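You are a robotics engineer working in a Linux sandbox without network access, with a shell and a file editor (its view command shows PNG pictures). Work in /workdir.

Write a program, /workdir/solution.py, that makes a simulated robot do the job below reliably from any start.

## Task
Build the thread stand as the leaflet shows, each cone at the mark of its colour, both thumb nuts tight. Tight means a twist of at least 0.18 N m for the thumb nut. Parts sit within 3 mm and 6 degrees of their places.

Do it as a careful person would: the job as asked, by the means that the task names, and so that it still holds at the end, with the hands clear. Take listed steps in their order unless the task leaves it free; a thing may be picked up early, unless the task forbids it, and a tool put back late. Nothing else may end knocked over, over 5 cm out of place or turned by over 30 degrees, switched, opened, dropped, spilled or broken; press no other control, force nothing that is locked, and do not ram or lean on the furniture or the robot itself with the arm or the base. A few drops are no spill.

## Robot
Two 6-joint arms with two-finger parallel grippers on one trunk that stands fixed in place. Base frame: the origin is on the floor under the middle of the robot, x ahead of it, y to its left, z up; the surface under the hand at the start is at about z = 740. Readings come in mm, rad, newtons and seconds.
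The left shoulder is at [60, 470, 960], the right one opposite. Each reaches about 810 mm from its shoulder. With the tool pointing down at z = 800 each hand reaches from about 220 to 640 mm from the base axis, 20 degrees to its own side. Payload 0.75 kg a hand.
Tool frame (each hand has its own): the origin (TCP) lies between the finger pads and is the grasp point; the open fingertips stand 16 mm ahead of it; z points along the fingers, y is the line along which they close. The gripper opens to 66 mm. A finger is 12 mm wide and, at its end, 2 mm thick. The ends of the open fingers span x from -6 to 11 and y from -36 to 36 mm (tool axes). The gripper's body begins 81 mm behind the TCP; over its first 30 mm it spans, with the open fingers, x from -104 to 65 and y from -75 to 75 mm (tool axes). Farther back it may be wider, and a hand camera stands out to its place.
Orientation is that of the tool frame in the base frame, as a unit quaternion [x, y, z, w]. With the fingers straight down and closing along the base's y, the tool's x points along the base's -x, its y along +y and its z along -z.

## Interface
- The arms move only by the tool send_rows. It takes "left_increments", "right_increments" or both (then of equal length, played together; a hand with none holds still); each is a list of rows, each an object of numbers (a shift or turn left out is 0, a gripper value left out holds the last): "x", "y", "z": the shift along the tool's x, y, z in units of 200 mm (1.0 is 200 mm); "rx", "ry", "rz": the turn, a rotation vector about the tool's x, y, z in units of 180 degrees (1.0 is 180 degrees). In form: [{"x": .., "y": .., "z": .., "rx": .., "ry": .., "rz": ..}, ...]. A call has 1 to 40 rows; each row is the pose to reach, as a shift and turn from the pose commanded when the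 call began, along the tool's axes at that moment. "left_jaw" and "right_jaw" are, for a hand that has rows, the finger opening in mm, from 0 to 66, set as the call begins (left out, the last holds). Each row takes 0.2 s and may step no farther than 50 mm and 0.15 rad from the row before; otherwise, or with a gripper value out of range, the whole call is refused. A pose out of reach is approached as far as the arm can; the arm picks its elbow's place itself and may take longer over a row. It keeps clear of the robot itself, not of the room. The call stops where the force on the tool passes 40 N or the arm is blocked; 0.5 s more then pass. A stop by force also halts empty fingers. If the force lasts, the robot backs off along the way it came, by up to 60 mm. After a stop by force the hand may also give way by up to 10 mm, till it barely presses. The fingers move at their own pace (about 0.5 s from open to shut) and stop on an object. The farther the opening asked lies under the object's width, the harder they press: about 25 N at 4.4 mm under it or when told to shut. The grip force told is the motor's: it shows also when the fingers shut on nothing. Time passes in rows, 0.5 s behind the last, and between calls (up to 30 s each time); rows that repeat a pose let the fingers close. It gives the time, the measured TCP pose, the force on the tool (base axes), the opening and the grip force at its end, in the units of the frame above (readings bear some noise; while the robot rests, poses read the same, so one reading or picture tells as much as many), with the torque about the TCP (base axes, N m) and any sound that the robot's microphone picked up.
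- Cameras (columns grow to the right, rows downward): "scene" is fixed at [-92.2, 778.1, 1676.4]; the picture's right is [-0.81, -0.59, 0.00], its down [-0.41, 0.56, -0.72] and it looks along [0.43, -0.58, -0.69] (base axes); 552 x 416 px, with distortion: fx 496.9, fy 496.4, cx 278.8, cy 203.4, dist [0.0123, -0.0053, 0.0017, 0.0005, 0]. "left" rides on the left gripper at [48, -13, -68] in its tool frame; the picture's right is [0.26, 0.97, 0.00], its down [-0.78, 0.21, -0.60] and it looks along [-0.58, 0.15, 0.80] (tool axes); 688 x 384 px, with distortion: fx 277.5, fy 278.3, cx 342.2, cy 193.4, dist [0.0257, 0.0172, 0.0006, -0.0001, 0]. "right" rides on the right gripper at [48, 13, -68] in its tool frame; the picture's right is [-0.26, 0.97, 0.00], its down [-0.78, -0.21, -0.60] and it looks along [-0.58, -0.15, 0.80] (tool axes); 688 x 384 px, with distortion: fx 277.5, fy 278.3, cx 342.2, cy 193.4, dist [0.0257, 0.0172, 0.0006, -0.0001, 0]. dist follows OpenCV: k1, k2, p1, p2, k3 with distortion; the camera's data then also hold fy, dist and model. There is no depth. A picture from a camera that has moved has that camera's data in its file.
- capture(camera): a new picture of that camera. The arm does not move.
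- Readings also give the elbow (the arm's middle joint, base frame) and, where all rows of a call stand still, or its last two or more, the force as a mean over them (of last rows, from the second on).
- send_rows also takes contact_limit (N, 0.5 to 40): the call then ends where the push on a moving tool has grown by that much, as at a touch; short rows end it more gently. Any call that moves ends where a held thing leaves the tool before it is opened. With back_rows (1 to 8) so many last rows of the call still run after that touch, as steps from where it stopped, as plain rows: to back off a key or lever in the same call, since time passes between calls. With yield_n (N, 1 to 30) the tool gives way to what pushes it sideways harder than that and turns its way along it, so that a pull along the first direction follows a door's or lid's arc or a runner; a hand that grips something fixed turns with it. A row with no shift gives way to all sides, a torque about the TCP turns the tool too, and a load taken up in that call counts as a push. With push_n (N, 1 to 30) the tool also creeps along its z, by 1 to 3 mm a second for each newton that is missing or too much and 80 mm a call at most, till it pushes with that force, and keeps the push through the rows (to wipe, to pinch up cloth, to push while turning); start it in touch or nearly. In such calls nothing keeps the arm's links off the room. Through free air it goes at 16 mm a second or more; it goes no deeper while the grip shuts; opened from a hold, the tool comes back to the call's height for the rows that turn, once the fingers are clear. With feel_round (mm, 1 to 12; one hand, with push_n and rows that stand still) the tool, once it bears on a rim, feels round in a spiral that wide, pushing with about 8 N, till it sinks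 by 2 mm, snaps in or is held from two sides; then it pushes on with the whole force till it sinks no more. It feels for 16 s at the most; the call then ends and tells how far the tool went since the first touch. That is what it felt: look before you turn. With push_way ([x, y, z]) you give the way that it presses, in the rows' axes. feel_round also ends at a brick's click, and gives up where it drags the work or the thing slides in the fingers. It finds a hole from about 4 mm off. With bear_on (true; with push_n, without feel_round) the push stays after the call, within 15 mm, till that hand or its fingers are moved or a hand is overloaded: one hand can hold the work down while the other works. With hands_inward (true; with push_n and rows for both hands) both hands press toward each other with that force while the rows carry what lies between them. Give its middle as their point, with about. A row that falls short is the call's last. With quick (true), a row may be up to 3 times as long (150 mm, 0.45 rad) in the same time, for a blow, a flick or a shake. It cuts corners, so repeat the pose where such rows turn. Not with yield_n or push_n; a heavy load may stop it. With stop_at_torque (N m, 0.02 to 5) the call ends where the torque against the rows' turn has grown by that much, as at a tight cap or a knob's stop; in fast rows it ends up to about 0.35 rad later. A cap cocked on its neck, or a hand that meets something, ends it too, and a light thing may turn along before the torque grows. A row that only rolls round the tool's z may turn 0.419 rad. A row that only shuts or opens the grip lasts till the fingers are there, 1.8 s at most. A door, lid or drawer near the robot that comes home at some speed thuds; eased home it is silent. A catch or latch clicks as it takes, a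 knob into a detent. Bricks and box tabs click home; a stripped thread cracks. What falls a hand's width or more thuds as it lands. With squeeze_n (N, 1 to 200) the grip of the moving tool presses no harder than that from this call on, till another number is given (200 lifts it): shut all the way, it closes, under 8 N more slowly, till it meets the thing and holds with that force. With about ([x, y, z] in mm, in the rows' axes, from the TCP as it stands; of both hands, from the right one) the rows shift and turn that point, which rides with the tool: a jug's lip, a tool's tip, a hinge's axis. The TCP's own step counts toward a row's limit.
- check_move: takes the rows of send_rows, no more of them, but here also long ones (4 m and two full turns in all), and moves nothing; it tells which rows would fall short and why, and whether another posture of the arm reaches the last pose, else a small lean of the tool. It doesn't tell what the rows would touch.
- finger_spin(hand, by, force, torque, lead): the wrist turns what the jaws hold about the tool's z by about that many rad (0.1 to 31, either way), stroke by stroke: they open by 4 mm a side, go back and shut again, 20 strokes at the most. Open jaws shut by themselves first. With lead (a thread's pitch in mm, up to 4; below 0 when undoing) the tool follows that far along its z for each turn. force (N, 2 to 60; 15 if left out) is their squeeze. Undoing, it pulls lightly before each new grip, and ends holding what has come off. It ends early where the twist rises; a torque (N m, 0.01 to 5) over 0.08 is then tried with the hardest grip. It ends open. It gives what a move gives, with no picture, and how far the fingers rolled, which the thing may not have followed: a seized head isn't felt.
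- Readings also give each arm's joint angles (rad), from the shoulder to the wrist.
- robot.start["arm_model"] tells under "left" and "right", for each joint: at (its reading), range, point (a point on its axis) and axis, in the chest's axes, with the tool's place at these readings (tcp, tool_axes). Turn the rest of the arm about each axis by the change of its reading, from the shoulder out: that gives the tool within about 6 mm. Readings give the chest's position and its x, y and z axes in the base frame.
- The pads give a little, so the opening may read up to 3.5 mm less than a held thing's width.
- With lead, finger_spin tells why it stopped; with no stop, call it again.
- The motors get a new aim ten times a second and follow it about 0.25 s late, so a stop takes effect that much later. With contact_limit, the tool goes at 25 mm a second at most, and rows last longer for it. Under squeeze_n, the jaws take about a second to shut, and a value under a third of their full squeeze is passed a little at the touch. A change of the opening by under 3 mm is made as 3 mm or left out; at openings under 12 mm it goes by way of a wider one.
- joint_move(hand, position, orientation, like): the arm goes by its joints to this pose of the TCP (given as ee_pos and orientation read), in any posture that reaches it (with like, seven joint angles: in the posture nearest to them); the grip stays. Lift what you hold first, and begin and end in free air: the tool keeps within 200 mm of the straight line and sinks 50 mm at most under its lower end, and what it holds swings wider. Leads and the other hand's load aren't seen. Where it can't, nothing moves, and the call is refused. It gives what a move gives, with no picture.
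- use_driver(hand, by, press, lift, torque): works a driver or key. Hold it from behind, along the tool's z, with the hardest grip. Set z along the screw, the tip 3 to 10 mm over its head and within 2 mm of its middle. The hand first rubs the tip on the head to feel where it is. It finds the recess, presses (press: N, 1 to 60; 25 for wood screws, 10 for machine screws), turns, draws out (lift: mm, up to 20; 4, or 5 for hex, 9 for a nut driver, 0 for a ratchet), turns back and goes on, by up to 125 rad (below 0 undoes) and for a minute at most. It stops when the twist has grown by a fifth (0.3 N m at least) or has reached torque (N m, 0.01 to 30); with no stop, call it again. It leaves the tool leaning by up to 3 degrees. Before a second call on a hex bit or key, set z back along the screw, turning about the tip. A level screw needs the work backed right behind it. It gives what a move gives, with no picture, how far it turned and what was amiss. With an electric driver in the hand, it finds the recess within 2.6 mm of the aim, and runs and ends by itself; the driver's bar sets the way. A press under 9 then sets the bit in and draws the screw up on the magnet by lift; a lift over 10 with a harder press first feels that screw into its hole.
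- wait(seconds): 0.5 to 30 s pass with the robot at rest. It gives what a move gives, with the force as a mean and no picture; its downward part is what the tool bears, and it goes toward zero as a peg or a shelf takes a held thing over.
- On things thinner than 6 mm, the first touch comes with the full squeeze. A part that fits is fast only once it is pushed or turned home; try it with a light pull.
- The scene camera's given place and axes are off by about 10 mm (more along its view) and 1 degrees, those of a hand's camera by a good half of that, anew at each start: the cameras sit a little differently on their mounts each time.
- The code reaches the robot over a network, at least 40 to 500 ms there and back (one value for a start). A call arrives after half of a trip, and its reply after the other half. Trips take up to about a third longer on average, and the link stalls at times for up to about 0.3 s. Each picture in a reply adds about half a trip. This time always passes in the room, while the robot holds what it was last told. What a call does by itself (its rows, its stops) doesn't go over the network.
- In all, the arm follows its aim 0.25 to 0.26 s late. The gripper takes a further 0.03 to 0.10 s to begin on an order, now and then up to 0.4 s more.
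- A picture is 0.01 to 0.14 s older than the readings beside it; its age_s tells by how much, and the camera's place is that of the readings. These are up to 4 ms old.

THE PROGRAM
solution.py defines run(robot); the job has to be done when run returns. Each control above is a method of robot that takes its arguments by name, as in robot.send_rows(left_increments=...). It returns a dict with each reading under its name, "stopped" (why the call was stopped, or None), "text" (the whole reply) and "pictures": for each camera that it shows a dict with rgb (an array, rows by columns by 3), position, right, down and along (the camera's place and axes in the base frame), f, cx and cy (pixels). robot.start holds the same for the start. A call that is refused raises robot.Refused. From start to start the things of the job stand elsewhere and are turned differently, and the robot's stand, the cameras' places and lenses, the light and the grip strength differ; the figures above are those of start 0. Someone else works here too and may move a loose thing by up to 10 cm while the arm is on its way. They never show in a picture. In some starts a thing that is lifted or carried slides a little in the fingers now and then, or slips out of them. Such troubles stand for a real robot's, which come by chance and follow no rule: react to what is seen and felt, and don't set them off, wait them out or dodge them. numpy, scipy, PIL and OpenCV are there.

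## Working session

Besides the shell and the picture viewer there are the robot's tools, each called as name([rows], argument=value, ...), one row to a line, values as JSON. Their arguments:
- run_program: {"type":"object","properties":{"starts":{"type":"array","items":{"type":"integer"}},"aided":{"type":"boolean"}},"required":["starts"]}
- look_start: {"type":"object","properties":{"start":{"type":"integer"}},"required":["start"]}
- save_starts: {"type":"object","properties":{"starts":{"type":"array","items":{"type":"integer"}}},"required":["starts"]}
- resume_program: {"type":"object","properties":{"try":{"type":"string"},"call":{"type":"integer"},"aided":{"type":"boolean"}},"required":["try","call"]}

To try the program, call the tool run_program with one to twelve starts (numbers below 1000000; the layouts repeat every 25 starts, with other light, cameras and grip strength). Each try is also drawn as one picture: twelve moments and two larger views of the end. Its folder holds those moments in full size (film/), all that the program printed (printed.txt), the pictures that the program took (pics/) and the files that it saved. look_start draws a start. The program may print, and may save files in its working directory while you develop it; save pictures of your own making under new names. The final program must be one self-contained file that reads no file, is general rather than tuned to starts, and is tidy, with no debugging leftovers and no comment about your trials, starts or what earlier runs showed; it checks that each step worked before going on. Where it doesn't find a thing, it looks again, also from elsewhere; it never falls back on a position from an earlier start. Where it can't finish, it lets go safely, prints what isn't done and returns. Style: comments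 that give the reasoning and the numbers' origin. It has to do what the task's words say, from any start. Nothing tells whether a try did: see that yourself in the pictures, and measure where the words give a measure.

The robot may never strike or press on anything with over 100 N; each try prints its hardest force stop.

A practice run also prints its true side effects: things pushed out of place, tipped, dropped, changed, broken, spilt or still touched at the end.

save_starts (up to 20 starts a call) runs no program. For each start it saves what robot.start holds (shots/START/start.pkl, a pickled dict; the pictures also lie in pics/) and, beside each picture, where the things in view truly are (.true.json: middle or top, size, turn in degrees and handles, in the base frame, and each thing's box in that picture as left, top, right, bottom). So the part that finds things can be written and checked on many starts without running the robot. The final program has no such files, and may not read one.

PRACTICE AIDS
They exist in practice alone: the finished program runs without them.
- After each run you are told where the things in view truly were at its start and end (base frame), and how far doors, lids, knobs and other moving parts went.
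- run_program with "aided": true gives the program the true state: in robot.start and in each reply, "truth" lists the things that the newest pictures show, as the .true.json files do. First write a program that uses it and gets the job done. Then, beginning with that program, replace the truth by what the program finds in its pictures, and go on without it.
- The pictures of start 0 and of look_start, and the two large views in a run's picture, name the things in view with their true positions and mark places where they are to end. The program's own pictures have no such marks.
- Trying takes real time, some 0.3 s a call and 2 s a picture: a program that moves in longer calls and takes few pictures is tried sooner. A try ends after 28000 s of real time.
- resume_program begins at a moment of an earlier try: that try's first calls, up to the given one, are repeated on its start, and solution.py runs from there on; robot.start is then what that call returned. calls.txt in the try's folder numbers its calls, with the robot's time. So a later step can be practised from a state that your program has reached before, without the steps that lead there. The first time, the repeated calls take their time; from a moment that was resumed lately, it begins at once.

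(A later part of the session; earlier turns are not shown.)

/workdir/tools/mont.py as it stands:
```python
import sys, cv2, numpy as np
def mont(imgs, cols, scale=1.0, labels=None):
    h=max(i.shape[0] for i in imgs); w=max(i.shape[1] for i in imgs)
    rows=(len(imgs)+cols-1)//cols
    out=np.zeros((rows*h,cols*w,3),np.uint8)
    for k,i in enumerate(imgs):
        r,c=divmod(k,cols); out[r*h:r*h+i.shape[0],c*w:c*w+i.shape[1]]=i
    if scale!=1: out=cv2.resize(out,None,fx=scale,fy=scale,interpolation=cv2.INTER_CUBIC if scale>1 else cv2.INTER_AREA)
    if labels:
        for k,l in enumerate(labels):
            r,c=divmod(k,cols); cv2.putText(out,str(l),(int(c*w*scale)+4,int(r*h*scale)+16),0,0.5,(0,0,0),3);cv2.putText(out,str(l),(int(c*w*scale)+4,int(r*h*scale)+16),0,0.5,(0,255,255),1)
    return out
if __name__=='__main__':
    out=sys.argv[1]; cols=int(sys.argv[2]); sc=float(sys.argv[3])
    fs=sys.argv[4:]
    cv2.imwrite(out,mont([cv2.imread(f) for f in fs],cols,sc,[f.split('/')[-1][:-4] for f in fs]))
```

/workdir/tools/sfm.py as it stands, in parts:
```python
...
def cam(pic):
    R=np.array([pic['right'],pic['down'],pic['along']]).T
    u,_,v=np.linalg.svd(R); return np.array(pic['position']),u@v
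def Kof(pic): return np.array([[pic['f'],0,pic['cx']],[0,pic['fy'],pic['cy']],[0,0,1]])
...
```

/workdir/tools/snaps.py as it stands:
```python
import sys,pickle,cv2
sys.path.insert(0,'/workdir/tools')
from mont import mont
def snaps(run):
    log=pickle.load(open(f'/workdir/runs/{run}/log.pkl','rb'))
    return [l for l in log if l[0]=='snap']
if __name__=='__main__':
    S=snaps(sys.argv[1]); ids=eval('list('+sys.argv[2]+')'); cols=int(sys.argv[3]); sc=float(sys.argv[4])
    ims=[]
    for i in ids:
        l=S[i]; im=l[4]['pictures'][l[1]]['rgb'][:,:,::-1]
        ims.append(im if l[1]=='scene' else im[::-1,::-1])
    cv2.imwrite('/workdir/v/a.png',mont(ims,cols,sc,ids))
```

View /workdir/v/a.png

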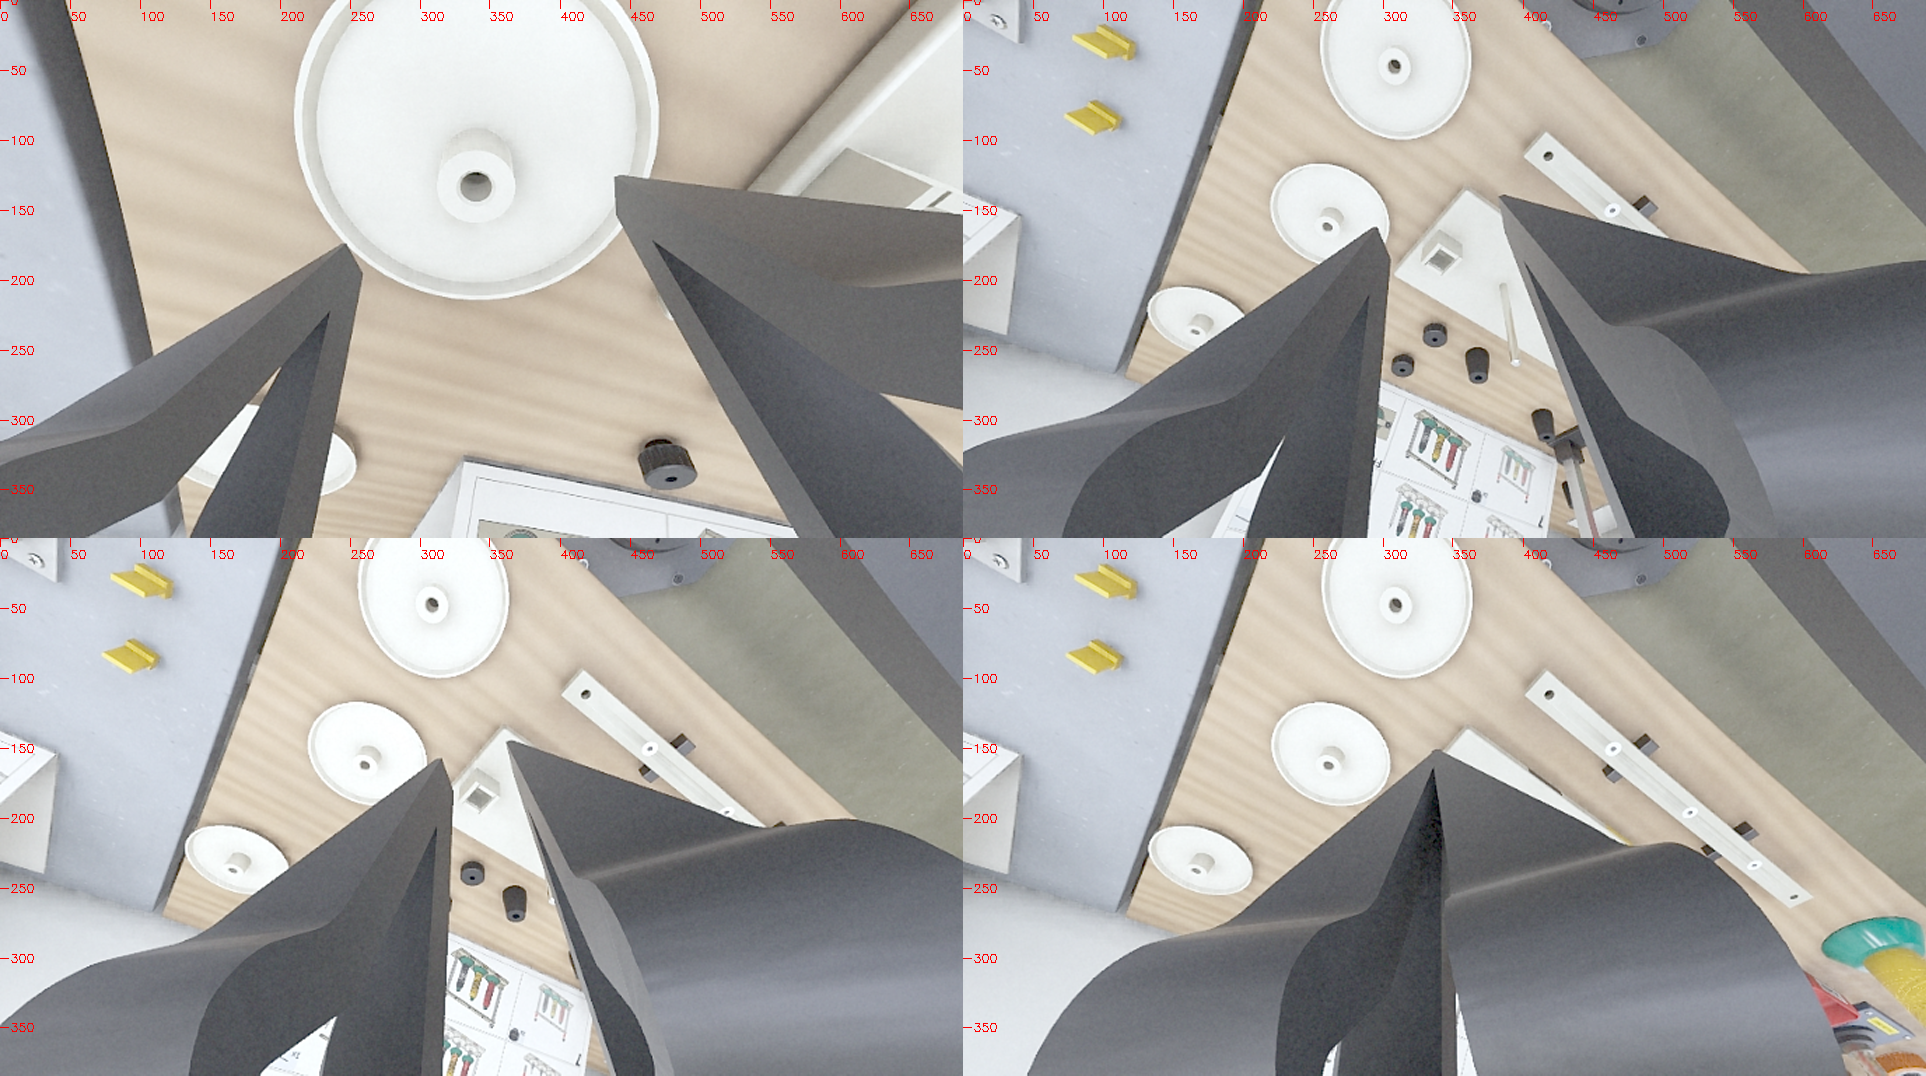

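```bash
mkdir -p /workdir/src; cd /workdir; cat > src/a_geometry.py <<'EOF'
import cv2
import numpy as np
from scipy.spatial.transform import Rotation

# ----------------------------------------------------------------------------
# Poses and the arm's kinematics.  Lengths are mm, angles rad, poses 4 x 4.
# ----------------------------------------------------------------------------

TABLE_Z = 740.0
UP = np.array([0.0, 0.0, 1.0])
DEG = np.pi / 180

# Link lengths and joint ranges as robot.start["arm_model"] gives them.  The
# elbow is used only on the upper side of the straight arm (0.196 rad).
SHOULDER = {"left": np.array([60.0, 470.0, 960.0]), "right": np.array([60.0, -470.0, 960.0])}
UPPER_ARM = np.array([59.55, 0.0, 300.0])
FOREARM = 300.0
WRIST_TO_TCP = 199.8
JOINT_LOW = np.array([-3.054, -1.815, 0.196, -3.054, -1.833, -3.054])
JOINT_HIGH = np.array([3.054, 1.222, 3.107, 3.054, 2.199, 3.054])


def unit(v):
    return v / np.maximum(np.linalg.norm(v, axis=-1, keepdims=True), 1e-12)


def wrap(angle, period=2 * np.pi):
    return (angle + period / 2) % period - period / 2


def turn(axis, angle):
    """Rotation matrices about base axis 0, 1 or 2; angle may be an array."""
    c, s = np.cos(angle), np.sin(angle)
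    i, j = (axis + 1) % 3, (axis + 2) % 3
    R = np.zeros(np.shape(angle) + (3, 3))
    R[..., axis, axis] = 1
    R[..., i, i], R[..., i, j], R[..., j, i], R[..., j, j] = c, -s, s, c
    return R


def pose(p=(0, 0, 0), R=np.eye(3)):
    p, R = np.asarray(p, float), np.asarray(R)
    T = np.zeros(np.broadcast_shapes(p.shape[:-1], R.shape[:-2]) + (4, 4))
    T[..., :3, :3], T[..., :3, 3], T[..., 3, 3] = R, p, 1
    return T


def inverse(T):
    Rt = np.swapaxes(T[..., :3, :3], -1, -2)
    return pose(-(Rt @ T[..., :3, 3:])[..., 0], Rt)


def apply(T, points):
    return np.asarray(points, float) @ np.swapaxes(T[..., :3, :3], -1, -2) + (
        T[:3, 3] if T.ndim == 2 else T[..., None, :3, 3])


def twist(v):
    """The pose that lies a small shift v[:3] and turn v[3:] from the origin."""
    return pose(v[:3], Rotation.from_rotvec(v[3:]).as_matrix())


def untwist(T):
    return np.r_[T[:3, 3], Rotation.from_matrix(T[:3, :3]).as_rotvec()]


def adjoint(T):
    """Carries a twist from the frame T to the frame in which T is given."""
    R = T[:3, :3]
    return np.block([[R, np.cross(T[:3, 3], R.T).T], [np.zeros((3, 3)), R]])


def shifted(T, by):
    return pose(T[..., :3, 3] + by, T[..., :3, :3])


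def yaw_of(T):
    return np.arctan2(T[1, 0], T[0, 0])


def tilt_of(T):
    return np.arccos(np.clip(T[2, 2], -1, 1))


def leaning(azimuth, lean):
    """Tool axes with the closing line level and the fingers pointing down,
    leaned toward the azimuth.  The camera is on the side they lean away from."""
    return turn(2, azimuth) @ turn(1, np.pi - np.asarray(lean))


def link_poses(side, q):
    """Frames of the upper arm, forearm, lower forearm and tool; q is (..., 6)."""
    upper = turn(2, q[..., 0]) @ turn(1, q[..., 1])
    fore = upper @ turn(1, q[..., 2])
    lower = fore @ turn(2, q[..., 3])
    tool = lower @ turn(1, q[..., 4]) @ turn(2, q[..., 5])
    elbow = SHOULDER[side] + upper @ UPPER_ARM
    wrist = elbow + FOREARM * fore[..., 2]
    return (pose(SHOULDER[side], upper), pose(elbow, fore), pose(wrist, lower),
            pose(wrist + WRIST_TO_TCP * tool[..., 2], tool))


def forward(side, q):
    return link_poses(side, q)[3]


def joints_for(side, T):
    """Joint angles for tool poses (wrist pitched down); NaN beyond the reach."""
    w = T[..., :3, 3] - WRIST_TO_TCP * T[..., :3, 2] - SHOULDER[side]
    upper, crank = np.linalg.norm(UPPER_ARM), np.arctan2(UPPER_ARM[0], UPPER_ARM[2])
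    cosine = ((w * w).sum(-1) - upper ** 2 - FOREARM ** 2) / (2 * upper * FOREARM)
    bend = np.arccos(np.where(np.abs(cosine) <= 1, cosine, np.nan))
    waist = np.arctan2(w[..., 1], w[..., 0])
    shoulder = (np.arctan2(np.hypot(w[..., 0], w[..., 1]), w[..., 2]) - crank
                - np.arctan2(FOREARM * np.sin(bend), upper + FOREARM * np.cos(bend)))
    fore = turn(2, waist) @ turn(1, shoulder + bend + crank)
    M = np.swapaxes(fore, -1, -2) @ T[..., :3, :3]
    return np.stack([waist, shoulder, bend + crank, np.arctan2(M[..., 1, 2], M[..., 0, 2]),
                     np.arccos(np.clip(M[..., 2, 2], -1, 1)),
                     np.arctan2(M[..., 2, 1], -M[..., 2, 0])], -1)


def jacobian(side, q):
    """The tool's twist, in its own frame, for each joint's turn."""
    back = inverse(forward(side, q))
    return np.array([untwist(back @ forward(side, q + step)) for step in 1e-4 * np.eye(6)]).T / 1e-4
EOF
cat > src/b_shapes.py <<'EOF'
# ----------------------------------------------------------------------------
# Shapes: the edges that a camera can find on a part, and its solid bodies.
# ----------------------------------------------------------------------------

# How a face differs from what lies across its edge, as weights on R, G, B.
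# White parts beat the wood most in blue, green ones fall short of it in red.
WHITE = (0.0, 0.2, 0.8)
LIT = (0.33, 0.34, 0.33)
DARK = (-0.45, -0.4, -0.15)
GREEN = (-1.0, 0.0, 0.0)
ANY = (0.0, 0.0, 0.0)       # a change of colour, either way


class Shape:
    """Edges are kept as samples.  Each lies between a main face and a second
    one.  It is an outline where one of them is seen and a crease where both are."""

    def __init__(self):
        self.parts = []         # sampled edges
        self.flanks = []        # cone flanks, whose outline depends on the view
        self.boxes = []         # (low corner, high corner)
        self.drums = []         # (x, y, z low, z high, r low, r high)

    def add_edge(self, points, tangent, main, second, outline, crease):
        n = len(points)
        looks = [np.full(3, np.nan) if look is None else look for look in (outline, crease)]
        self.parts.append([np.broadcast_to(np.asarray(a, float), (n, 3))
                           for a in (points, tangent, main, second, *looks)])

    def line(self, a, b, main, second, outline, crease=None, step=4.0):
        a, b = np.array(a, float), np.array(b, float)
        n = int(np.clip(round(np.linalg.norm(b - a) / step), 4, 48))
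        t = np.linspace(0.5, n - 0.5, n)[:, None] / n * 0.9 + 0.05
        self.add_edge(a + t * (b - a), unit(b - a), unit(np.array(main, float)),
                      unit(np.array(second, float)), outline, crease)

    def ring(self, r, z, main, second, outline, crease=None, at=(0, 0), n=24):
        """A level circle; the faces' normals are given as (outward, upward).
        Each quarter counts as an edge of its own."""
        for a in np.split((np.arange(n) + 0.5) * 2 * np.pi / n, 4):
            out = np.c_[np.cos(a), np.sin(a), 0 * a]
            self.add_edge(r * out + (*at, z), np.cross(UP, out), unit(main[0] * out + main[1] * UP),
                          unit(second[0] * out + second[1] * UP), outline, crease)

    def frame(self, half_x, half_y, z, up, outline, crease=None, at=(0, 0), hole=False, step=4.0):
        """The four edges of a level face that looks up (1) or down (-1), or of a hole in it."""
        corners = np.array([(1, 1), (-1, 1), (-1, -1), (1, -1), (1, 1)]) * (half_x, half_y)
        for a, b in zip(corners, corners[1:]):
            wall = unit(np.r_[a + b, 0.0]) * (-1 if hole else 1)
            self.line((*(a + at), z), (*(b + at), z), up * UP, wall, outline, crease, step)

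    def uprights(self, half_x, half_y, low, high, outline, crease, at=(0, 0), step=4.0):
        for sx, sy in ((1, 1), (-1, 1), (-1, -1), (1, -1)):
            x, y = at[0] + sx * half_x, at[1] + sy * half_y
            self.line((x, y, low), (x, y, high), (sx, 0, 0), (0, sy, 0), outline, crease, step)

    def drum(self, low, high, r_low, r_high, look=None, at=(0, 0), n=6):
        self.drums.append((*at, low, high, r_low, r_high))
        if look is not None:
            self.flanks.append((*at, low, high, r_low, r_high, look, n))

    def box(self, half_x, half_y, low, high, at=(0, 0)):
        self.boxes.append((np.array([at[0] - half_x, at[1] - half_y, low]),
                           np.array([at[0] + half_x, at[1] + half_y, high])))

    def edges(self, eye):
        """The samples as seen from eye: points, tangents, a direction into the
        face that is seen, its look (NaN if the edge is hidden) and edge numbers."""
        points, tangent, main, second, outline, crease = (np.vstack(a) for a in zip(*self.parts))
        group = np.repeat(np.arange(len(self.parts)), [len(p[0]) for p in self.parts])
        ray = unit(eye - points)
        facing = np.c_[(main * ray).sum(1), (second * ray).sum(1)]
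        sees_main, sees_second = (facing > 0.02).T
        # A face seen nearly edge-on puts two edges too close together to tell apart.
        look = np.where((sees_main & sees_second)[:, None], crease, outline)
        look[~(sees_main | sees_second)] = np.nan
        own, other = (np.where(sees_main[:, None], a, b) for a, b in ((main, second), (second, main)))
        into = unit((own * other).sum(1)[:, None] * own - other)
        found = [(points, tangent, into, look, group)]
        for x, y, low, high, r_low, r_high, look, n in self.flanks:
            slope = (r_high - r_low) / (high - low)
            cosine = (r_low + slope * (eye[2] - low)) / max(np.hypot(eye[0] - x, eye[1] - y), 1e-6)
            z = np.linspace(low, high, 2 * n + 1)[1::2, None]
            for way in (1, -1):
                a = np.arctan2(eye[1] - y, eye[0] - x) + way * np.arccos(np.clip(cosine, -1, 1))
                out = np.array([np.cos(a), np.sin(a), 0])
                found.append(((x, y, 0) + (r_low + slope * (z - low)) * out + z * UP,
                              np.tile(unit(UP + slope * out), (n, 1)), np.tile(-out, (n, 1)),
                              np.tile(look if abs(cosine) < 0.97 else (np.nan,) * 3, (n, 1)),
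                              np.full(n, len(self.parts) + len(found))))
        return [np.concatenate(a) for a in zip(*found)]

    def hides(self, eye, points, margin):
        """Whether the body, grown by margin, cuts the lines from eye to points."""
        way = points - eye
        way = np.where(np.abs(way) < 1e-9, 1e-9, way)
        end = 1 - 1.5 / np.linalg.norm(way, axis=1)     # an edge does not hide itself
        hidden = np.zeros(len(points), bool)
        for low, high in self.boxes:
            a, b = (low - margin - eye) / way, (high + margin - eye) / way
            hidden |= np.maximum(np.minimum(a, b).max(1), 0) < np.minimum(np.maximum(a, b).min(1), end)
        for x, y, low, high, r_low, r_high in self.drums:
            a, b = (low - margin - eye[2]) / way[:, 2], (high + margin - eye[2]) / way[:, 2]
            start, stop = np.maximum(np.minimum(a, b), 0), np.minimum(np.maximum(a, b), end)
            slope = (r_high - r_low) / (high - low)
            r, dr, off = r_low + margin + slope * (eye[2] - low), slope * way[:, 2], eye[:2] - (x, y)
            square = (way[:, :2] ** 2).sum(1) - dr ** 2
            linear = way[:, :2] @ off - r * dr
            nearest = np.clip(-linear / np.where(square > 1e-9, square, 1e-9), start, np.maximum(stop, start))
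            inside = [square * t * t + 2 * linear * t + off @ off - r * r < 0 for t in (start, stop, nearest)]
            hidden |= (start < stop) & np.any(inside, 0)
        return hidden
EOF
cat > tools/dims.py <<'EOF'
D=dict(f_top=14.,f_bot=3.,f_hx=58.,f_hy=205.,sp=112.,sp_r=4.,sp_top=115.,sp_tip=2.3,so=185.,so_h=13.,so_top=38.,so_in=8.4,so_ch=2.5,mk=20.,
 d_r=54.,d_rim=9.,d_hub=11.,d_top=21.,d_hole=4.5,d_floor=3.,d_rb=52.,
 h_r=15.,h_cyl=12.,h_rt=10.5,h_top=34.,h_hole=4.4,
 n_r=14.,n_top=19.,n_low=6.,n_col=9.,n_hole=3.,
 p_h=8.,p_sh=217.,p_top=237.,p_r=3.,
 c_r=47.,c_z0=2.,c_z1=32.,c_r1=24.,c_t=22.,c_t1=22.,c_z2=135.,c_z3=158.,c_r3=14.,c_r4=13.,c_top=168.,c_hole=10.,
 b_hx=12.,b_hy=202.,b_t=8.,b_hole=3.7,b_so=185.,b_eye=112.,b_er=2.5,
 g_xa=5.,g_xb=-5.,g_z=16.,g_y0=0.,g_t=2.,g_xc=-20.,g_yc=0.,g_xd=14.,g_yd=14.)
TOP,SIDE,BOT,IN=(0,1),(1,0),(0,-1),(-1,0)
def make(kind,D,gap=66):
    class d: pass
    for k,v in D.items(): setattr(d,k,v)
    s=Shape()
    if kind=='foot':
        s.box(d.f_hx,d.f_hy,d.f_bot,d.f_top)
        s.frame(d.f_hx,d.f_hy,d.f_top,1,WHITE,WHITE,step=6)
        s.frame(d.f_hx,d.f_hy,d.f_bot,-1,WHITE,step=9)
        for y in (-d.sp,0,d.sp):
            s.drum(d.f_top,d.sp_top-2,d.sp_r,d.sp_r,ANY,(0,y),n=12)
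            s.ring(d.sp_r-.8,d.sp_top-1,TOP,SIDE,WHITE,None,(0,y),n=8)
            for w in (1,-1): s.line((-d.f_hx,y+w*d.mk,d.f_bot+2),(-d.f_hx,y+w*d.mk,d.f_top-2),(-1,0,0),(0.1,-w,0),WHITE,WHITE,step=10)
        for y in (-d.so,d.so):
            s.box(d.so_h,d.so_h,d.f_top,d.so_top-d.so_ch-.5,(0,y))
            s.frame(d.so_h,d.so_h,d.so_top,1,None,LIT,(0,y))
            s.frame(d.so_in,d.so_in,d.so_top-d.so_ch,1,None,LIT,(0,y),hole=True,step=3)
    if kind=='dish':
        s.drum(0,d.d_floor,d.d_rb,d.d_rb); s.drum(d.d_floor,d.d_top,d.d_hub,d.d_hub)
        s.ring(d.d_r,d.d_rim,TOP,(1,-.3),WHITE,WHITE,n=72)
        s.ring(d.d_hub,d.d_top,TOP,SIDE,None,LIT)
        s.ring(d.d_hole,d.d_top,TOP,IN,LIT,LIT,n=16)
    if kind=='holder':
        s.drum(0,d.h_cyl,d.h_r,d.h_r,DARK,n=3); s.drum(d.h_cyl,d.h_top,d.h_r,d.h_rt,DARK)
        s.ring(d.h_r,0,BOT,SIDE,DARK); s.ring(d.h_rt,d.h_top,TOP,(1,.2),DARK,LIT); s.ring(d.h_r,d.h_cyl,(1,.2),SIDE,DARK)
        s.ring(d.h_hole,d.h_top,TOP,IN,LIT,LIT,n=12)
    if kind=='nut':
        s.drum(0,d.n_low,d.n_col,d.n_col); s.drum(d.n_low,d.n_top,d.n_r,d.n_r,DARK,n=4)
        s.ring(d.n_r-.3,d.n_low,BOT,SIDE,DARK); s.ring(d.n_r-.3,d.n_top,TOP,SIDE,DARK,LIT); s.ring(d.n_col,0,BOT,SIDE,DARK,n=16)
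        s.ring(d.n_hole,d.n_top,TOP,IN,LIT,LIT,n=12)
    if kind=='post':
        s.box(d.p_h,d.p_h,0,d.p_sh); s.drum(d.p_sh,d.p_top-1,d.p_r,d.p_r,ANY,n=5)
        s.uprights(d.p_h,d.p_h,30,d.p_sh,ANY,ANY,step=8); s.frame(d.p_h,d.p_h,d.p_sh,1,ANY,ANY,step=3)
        s.ring(d.p_r-.5,d.p_top-.5,TOP,SIDE,LIT,n=8)
    if kind=='cone':
        s.drum(d.c_z0,d.c_z1,d.c_r,d.c_r1,GREEN); s.ring(d.c_r,d.c_z0,(1,1),BOT,GREEN,n=48)
        s.drum(d.c_z1,d.c_z2,d.c_t,d.c_t1,ANY,n=14); s.drum(d.c_z2,d.c_z3,d.c_t1,d.c_r3); s.drum(d.c_z3,d.c_top,d.c_r4,d.c_r4,GREEN,n=3)
        s.ring(d.c_r4,d.c_top,TOP,SIDE,ANY); s.ring(d.c_hole,d.c_top,TOP,IN,LIT,LIT)
    if kind=='bar':
        s.box(d.b_hx,d.b_hy,0,d.b_t); s.frame(d.b_hx,d.b_hy,d.b_t,1,WHITE,WHITE,step=4); s.frame(d.b_hx,d.b_hy,0,-1,WHITE,step=8)
        for y in (-d.b_so,d.b_so): s.ring(d.b_hole,d.b_t,TOP,IN,WHITE,WHITE,(0,y),n=12)
        for y in (-d.b_eye,0,d.b_eye): s.ring(d.b_er,d.b_t,TOP,IN,WHITE,WHITE,(0,y),n=8)
    if kind=='fingers':
        for w in (1,-1):
            g=gap/2
            A=(d.g_xa,w*(g+d.g_y0),d.g_z);B=(d.g_xb,w*(g+d.g_y0),d.g_z)
            s.line(A,B,(0,-w,0),(0,0,1),DARK,step=1.5)
            s.line(B,(d.g_xc,w*(g+d.g_yc),-40),(0,-w,0),(-1,0,0.25),DARK,step=2.5)
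            s.line((d.g_xa,w*(g+d.g_y0+d.g_t),d.g_z),(d.g_xd,w*(g+d.g_yd),-16),(1,0,.25),(0,w,0.4),DARK,step=1.5)
    return s
EOF
cat > tools/off.py <<'EOF'
import sys,pickle,json,time
sys.path.insert(0,'/workdir/tools')
from mont import mont
exec(open('/workdir/src/a_geometry.py').read()); exec(open('/workdir/src/b_shapes.py').read()); exec(open('/workdir/tools/dims.py').read())
np.set_printoptions(precision=2, suppress=True, linewidth=170)
def campose(pic):
    u,_,v=np.linalg.svd(np.array([pic['right'],pic['down'],pic['along']]).T); return pose(pic['position'],u@v)
def project(pic,P):
    z=np.maximum(P[:,2],1e-3); x,y=P[:,0]/z,P[:,1]/z; r=np.minimum(x*x+y*y,4); k1,k2,p1,p2,_=pic['dist']; f=1+k1*r+k2*r*r
    return np.c_[(x*f+2*p1*x*y+p2*(r+2*x*x))*pic['f']+pic['cx'],(y*f+p1*(r+2*y*y)+2*p2*x*y)*pic['fy']+pic['cy']]
def mount(side):
    s=1 if side=='right' else -1
    al=unit(np.array([-48,-13*s,68.])); ri=unit(np.array([-13*s,48,0.])); return pose((48,13*s,-68),np.array([ri,np.cross(al,ri),al]).T)
def profile(img,uv,n,look,W):
    t=np.arange(-W-1,W+1.1,0.5); tg=np.c_[-n[:,1],n[:,0]]; v=0
    for k in (-1,0,1):
        p=(uv[:,None]+t[None,:,None]*n[:,None]+k*tg[:,None]).astype(np.float32)
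        v=v+cv2.remap(img,p[...,0],p[...,1],cv2.INTER_LINEAR,borderMode=cv2.BORDER_REPLICATE)/3
    g=(v[:,3:-1]-v[:,1:-3])
    r=np.where((look==0).all(1)[:,None],np.sqrt((g*g).mean(2)),(g*look[:,None]).sum(2))
    return t[2:-2],r
def peaks(t,r,sig):
    pk=np.zeros_like(r,bool); pk[:,1:-1]=(r[:,1:-1]>=r[:,:-2])&(r[:,1:-1]>r[:,2:])&(r[:,1:-1]>2)
    sc=np.where(pk,r/(np.abs(r)+8)*np.exp(-t**2/2/sig**2),0); k=np.clip(sc.argmax(1),1,len(t)-2); i=np.arange(len(r))
    a,b,c=r[i,k-1],r[i,k],r[i,k+1]
    return t[k]+0.25*(a-c)/np.minimum(a-2*b+c,-1e-6),np.where(sc.max(1)>0,b/(np.abs(b)+8),0)
def seen(pic,shape,T):
    """T thing in camera"""
    eye=inverse(T)[:3,3]; P,tg,into,look,grp=shape.edges(eye)
    Pc=apply(T,P); uv=project(pic,Pc); d=unit(project(pic,apply(T,P+0.1*tg))-uv); n=np.c_[-d[:,1],d[:,0]]
    n*=np.sign(((project(pic,apply(T,P+0.1*into))-uv)*n).sum(1)+1e-12)[:,None]
    h,w=pic['rgb'].shape[:2]
    ok=~np.isnan(look[:,0])&(Pc[:,2]>15)&(uv[:,0]>3)&(uv[:,0]<w-4)&(uv[:,1]>3)&(uv[:,1]<h-4)&~shape.hides(eye,P,-0.4)
    return Pc,uv,n,look,grp,ok
EOF
cat > tools/fit_fingers.py <<'EOF'
exec(open('/workdir/tools/off.py').read())
from scipy.optimize import least_squares
from snaps import snaps
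S=snaps('004_start0')
pics=[(S[i][4]['pictures']['right'],g) for i,g in ((3,66),(7,66),(9,66),(23,66),(24,29.9),(25,16.1))]
M=mount('right')
# hand-picked corners for a first guess
d=dict(D); keys=[k for k in D if k[:2]=='g_' and k not in('g_z','g_y0')]
def P(v): 
    d=dict(D); d.update(zip(keys,v[6:])); return d
def res0(v):
    d=P(v); T=inverse(M@twist(v[:6]*[1,1,1,.01,.01,.01])); r=[]
    for (pic,g),pts in zip([pics[0],pics[4],pics[5]],[[(439,127),(440,153),(248,174),(259,196),(593,383),(224,383),(687,152),(40,305)],[(383,141),(386,160),(298,163),(305,186),(480,383),(290,383),(560,188),(120,283)],[(362,146),(365,165),(316,158),(323,181),(437,383),(314,383),(520,200),(160,268)]]):
        for k,w in enumerate((1,-1)):
            c=project(pic,apply(T,[(d['g_xa'],w*g/2,16),(d['g_xb'],w*g/2,16),(d['g_xc'],w*(g/2+d['g_yc']),-40),(d['g_xa'],w*(g/2+d['g_t']),16),(d['g_xd'],w*(g/2+d['g_yd']),-16)]))
            r+=list(c[0]-pts[2*k])+list(c[1]-pts[2*k+1])
            for a,b,p in((c[1],c[2],pts[4+k]),(c[3],c[4],pts[6+k])):
                u=unit(b-a); r.append(u[0]*(p[1]-a[1])-u[1]*(p[0]-a[0]))
    return np.r_[r,v[:6]/[3,3,3,.6,.6,.6],(v[6:]-[D[k] for k in keys])/5]
s=least_squares(res0,np.r_[np.zeros(6),[D[k] for k in keys]]); print(s.x[:6],dict(zip(keys,s.x[6:].round(2))),s.fun[:36])
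v=s.x
# all starts
data=[(p,g,0,'right') for p,g in pics]
ms=[v[:6]]
for st in range(20):
    o=pickle.load(open(f'/workdir/shots/{st}/start.pkl','rb'))
    for side in('left','right'):
        if st==0 and side=='right': continue
        data.append((o['pictures'][side],o[side+'_finger_gap'],len(ms),side)); ms.append(np.zeros(6))
imgs=[cv2.GaussianBlur(p['rgb'].astype(np.float32),(0,0),.7) for p,*_ in data]
d=P(v); SC=np.array([1,1,1,.01,.01,.01]); PR=np.array([3,3,3,.6,.6,.6])
def assoc(k,W,sig):
    pic,g,m,side=data[k]; Pc,uv,n,look,grp,ok=seen(pic,make('fingers',d,g),inverse(mount(side)@twist(ms[m]*SC)))
    t,r=profile(imgs[k],uv,n,np.nan_to_num(look),W); o,w=peaks(t,r,sig); return uv+o[:,None]*n,n,w*ok
def r1(k,mv,d,A):
    pic,g,m,side=data[k]; T=inverse(mount(side)@twist(mv*SC)); P_=np.vstack([p[0] for p in make('fingers',d,g).parts])
    return ((project(pic,apply(T,P_))-A[0])*A[1]).sum(1)*A[2]
import builtins
_r=builtins.round
Shape.line.__defaults__=(None,4.0)
for k in range(6,len(data)):
    m=data[k][2]
    for W in(30,20,10,5,3):
        A=assoc(k,W,W); ms[m]=least_squares(lambda x:np.r_[r1(k,x,d,A),x/PR],ms[m],loss='cauchy',f_scale=W/5).x
print(np.array(ms)[1::2].mean(0),np.array(ms)[2::2].mean(0),np.array(ms).std(0))
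pickle.dump((ms,d),open('/workdir/v/fing.pkl','wb'))
print(np.array(ms)[:12])
ims=[]
for k in (0,5,6,7,9,12,20,21,30):
    pic,g,m,side=data[k]; Pc,uv,n,look,grp,ok=seen(pic,make('fingers',d,g),inverse(mount(side)@twist(ms[m]*SC)))
    im=pic['rgb'][:,:,::-1].copy()
    for p in uv[ok]: cv2.circle(im,tuple((p*16).astype(int)),14,(0,0,255),-1,cv2.LINE_AA,4)
    ims.append(im)
cv2.imwrite('/workdir/v/a.png',mont(ims,3,0.7))
EOF
time python3 tools/fit_fingers.py
```

```text
[-0.89  0.23  0.94  0.46  0.29  2.02] {'g_xa': np.float64(5.77), 'g_xb': np.float64(-3.0), 'g_t': np.float64(-7.66), 'g_xc': np.float64(-20.62), 'g_yc': np.float64(5.57), 'g_xd': np.float64(13.19), 'g_yd': np.float64(9.99)} [-0.05 -1.43  0.95 -3.28 -6.14  2.12  0.71  2.02  0.83 -0.66 -4.61 -3.24 -0.4  -0.37  1.5   3.21 -1.5   2.2  -1.14  0.35  0.83 -2.22 -2.8   2.51  0.06  0.09  2.96  3.14
  4.64 -0.37 -0.07  0.32  1.02 -1.8   1.05  5.54]
[-2.99  0.27  2.1  -3.34  2.66 -0.47] [ 0.42 -1.55 -3.04 -4.39 -0.01 -0.1 ] [ 8.12  6.49 11.78  4.    7.12  4.79]
[[ -0.89   0.23   0.94   0.46   0.29   2.02]
 [ -6.99   2.97  -1.86  -5.18   0.29  -1.21]
 [  4.97   1.15  -9.19  -5.93   0.33  -1.07]
 [-10.49   2.37   8.16  -5.18   8.36  -4.22]
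 [ -0.82   8.19 -26.08  -0.16  -1.98   3.36]
 [  0.41  -1.17  -3.44  -5.07  -0.96   0.95]
 [ -1.26 -10.13  21.79  -4.85  -0.04  -0.05]
 [ -2.44  -1.5    7.36  -5.75   0.28   0.91]
 [ -1.31  -1.99  -8.24  -5.71   0.18  -1.57]
 [ -5.45   4.3  -17.87  -6.43   0.07   1.09]
 [  0.27  -0.4  -12.04  -5.66   2.41  -1.43]
 [ -2.13  -1.07  -5.19  -5.82  -1.02   0.91]]
real	0m6.098s
user	0m5.891s
sys	0m0.305s
```

View /workdir/v/a.png

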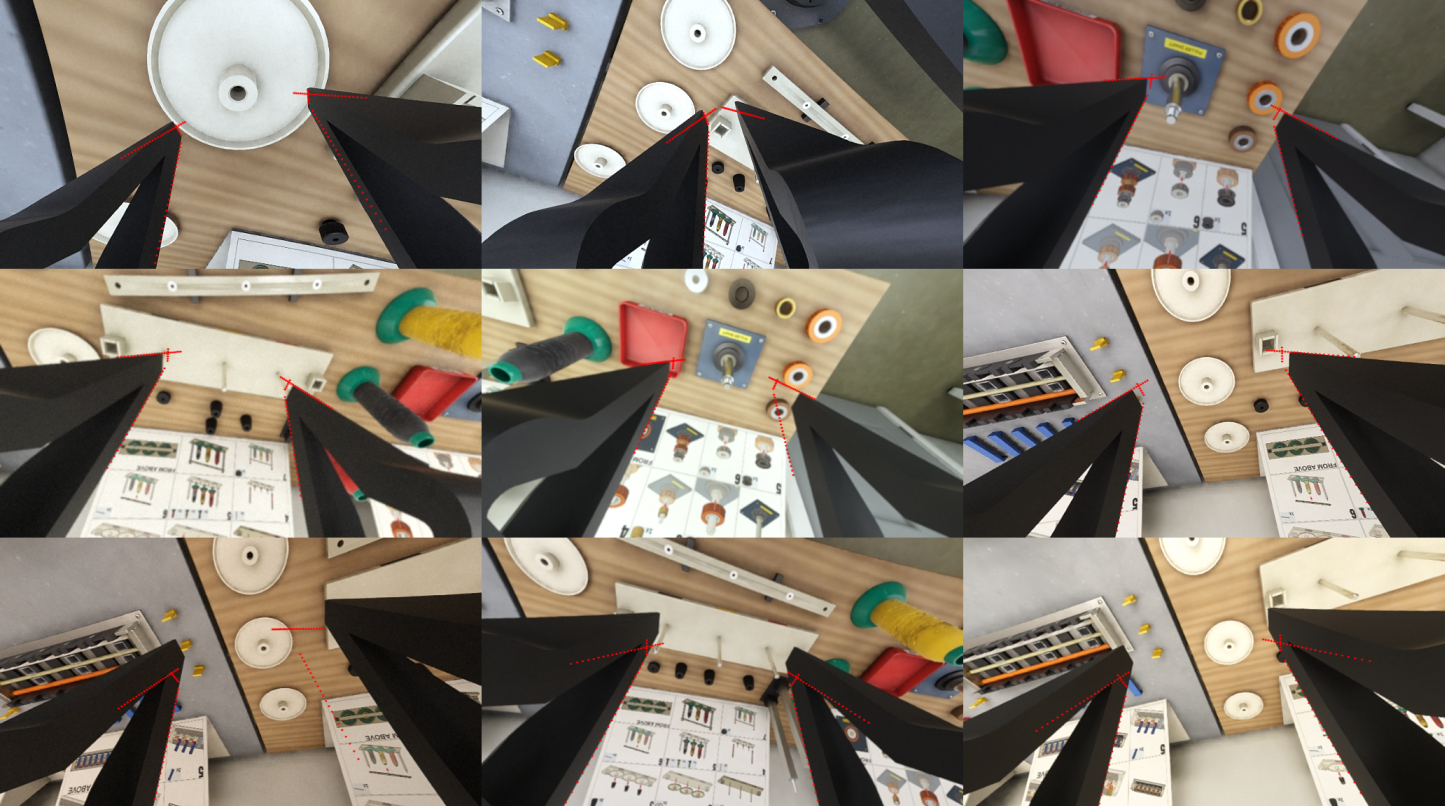

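```bash
cd /workdir; cat > tools/fit_fingers2.py <<'EOF'
exec(open('/workdir/tools/off.py').read())
from scipy.optimize import least_squares
from snaps import snaps
S=snaps('004_start0')
pics=[(S[i][4]['pictures']['right'],g) for i,g in ((3,66),(24,29.9),(25,16.1))]
PT=[[(439,127),(440,153),(248,174),(259,196),(593,383),(224,383),(600,143),(120,252)],[(383,141),(386,160),(298,163),(305,186),(480,383),(290,383),(520,178),(160,256)],[(362,146),(365,165),(316,158),(323,181),(437,383),(314,383),(490,190),(190,247)]]
ims=[];out=[]
for (pic,g),pts in zip(pics,PT):
    img=cv2.GaussianBlur(pic['rgb'].astype(np.float32),(0,0),.6); pts=np.array(pts,float)
    im=cv2.resize((255*(pic['rgb'][:,:,::-1]/255.)**.5).astype(np.uint8),None,fx=8,fy=8,interpolation=cv2.INTER_CUBIC)
    L=[]
    for k in range(2):
        for a,b,sg in((pts[2*k],pts[2*k+1],-1),(pts[2*k+1],pts[4+k],-1),(pts[2*k],pts[6+k],1)):
            for W in (6,3,2):
                u=unit(b-a); n=np.array([-u[1],u[0]])*sg*(1 if k==0 else -1); tt=np.linspace(.12,.9,60)[:,None]; uv=a+tt*(b-a)
                t,r=profile(img,uv,np.tile(n,(60,1)),np.tile(DARK,(60,1)),W); o,w=peaks(t,r,W)
                c=least_squares(lambda c:(c[0]+c[1]*tt[:,0]-o)*w,[0,0],loss='cauchy',f_scale=.3).x
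                a,b=a+c[0]*n,b+(c[0]+c[1])*n
            print(g,k,a,b,np.round(np.abs(o)[::6],1)); L.append((a,b))
            cv2.line(im,tuple(((a-(b-a)*.1+.5)*8).astype(int)),tuple(((b+.5)*8).astype(int)),(0,0,255),1,cv2.LINE_AA)
    out.append(L)
    for k in range(2):
        x,y=(pts[2*k]*8).astype(int); ims.append(im[y-60:y+340,x-200:x+200])
cv2.imwrite('/workdir/v/a.png',mont(ims,3))
pickle.dump(out,open('/workdir/v/fl.pkl','wb'))
EOF
python3 tools/fit_fingers2.py
```

```text
66 0 [438.1  127.03] [439.43 153.02] [0.2 0.1 0.  0.  0.1 0.2 0.2 0.3 0.1 0.1]
66 0 [449.5  146.75] [593.69 382.51] [0.5 0.3 0.  0.1 0.3 0.2 0.2 0.1 0.1 0.5]
66 0 [439.28 124.17] [599.92 143.76] [0.  0.3 0.  0.1 0.  0.1 0.4 0.  0.3 0.1]
66 1 [247.83 174.09] [259.2 195.9] [0.1 0.3 0.2 0.1 0.1 0.1 0.1 0.  0.  0. ]
66 1 [259.19 196.04] [222.8  382.78] [0.3 0.1 0.2 0.3 0.1 0.1 0.1 0.  0.2 0.1]
66 1 [246.65 171.79] [118.09 248.86] [0.1 0.  0.  0.1 0.  0.  0.1 0.  0.  0. ]
29.9 0 [381.46 141.25] [385.49 160.08] [709026.6      0.1      1.4      0.5      0.1      0.       0.1      0.1      0.1      0.1]
29.9 0 [388.9  158.78] [479.15 383.35] [0.5 0.2 0.  0.  0.  0.1 0.1 0.1 0.  0.1]
29.9 0 [383.84 137.91] [520.91 174.64] [0.  0.1 0.  0.1 0.1 0.3 0.  0.1 0.1 0. ]
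29.9 1 [296.18 163.55] [305.71 185.79] [0.  0.  0.  0.  0.  0.  0.1 0.  0.1 0. ]
29.9 1 [305.18 186.01] [288.47 382.88] [0.  0.3 0.  0.2 0.3 0.  0.4 0.1 0.  0.2]
29.9 1 [295.57 159.39] [158.69 254.05] [0.  0.  0.1 0.  0.1 0.  0.  0.1 0.1 0. ]
16.1 0 [361.06 146.15] [365.42 164.93] [0.  0.1 0.  0.  0.  0.1 0.  0.1 0.  0.1]
16.1 0 [364.96 165.01] [435.47 383.5 ] [0.1 0.1 0.  0.2 0.  0.  1.6 2.1 0.1 1.2]
16.1 0 [363.04 142.98] [490.78 187.72] [0.  0.1 0.  0.  0.  0.1 0.  0.  0.  0. ]
16.1 1 [315.53 158.14] [323.81 180.76] [0.  0.  0.  0.  0.  0.  0.1 0.1 0.1 0.1]
16.1 1 [323.74 181.03] [315.71 383.08] [0.3 0.4 0.  0.3 0.2 0.  0.2 0.1 0.1 0.3]
16.1 1 [314.01 155.18] [190.05 247.06] [0.  0.  0.1 0.1 0.1 0.1 0.  0.  0.  0. ]
```

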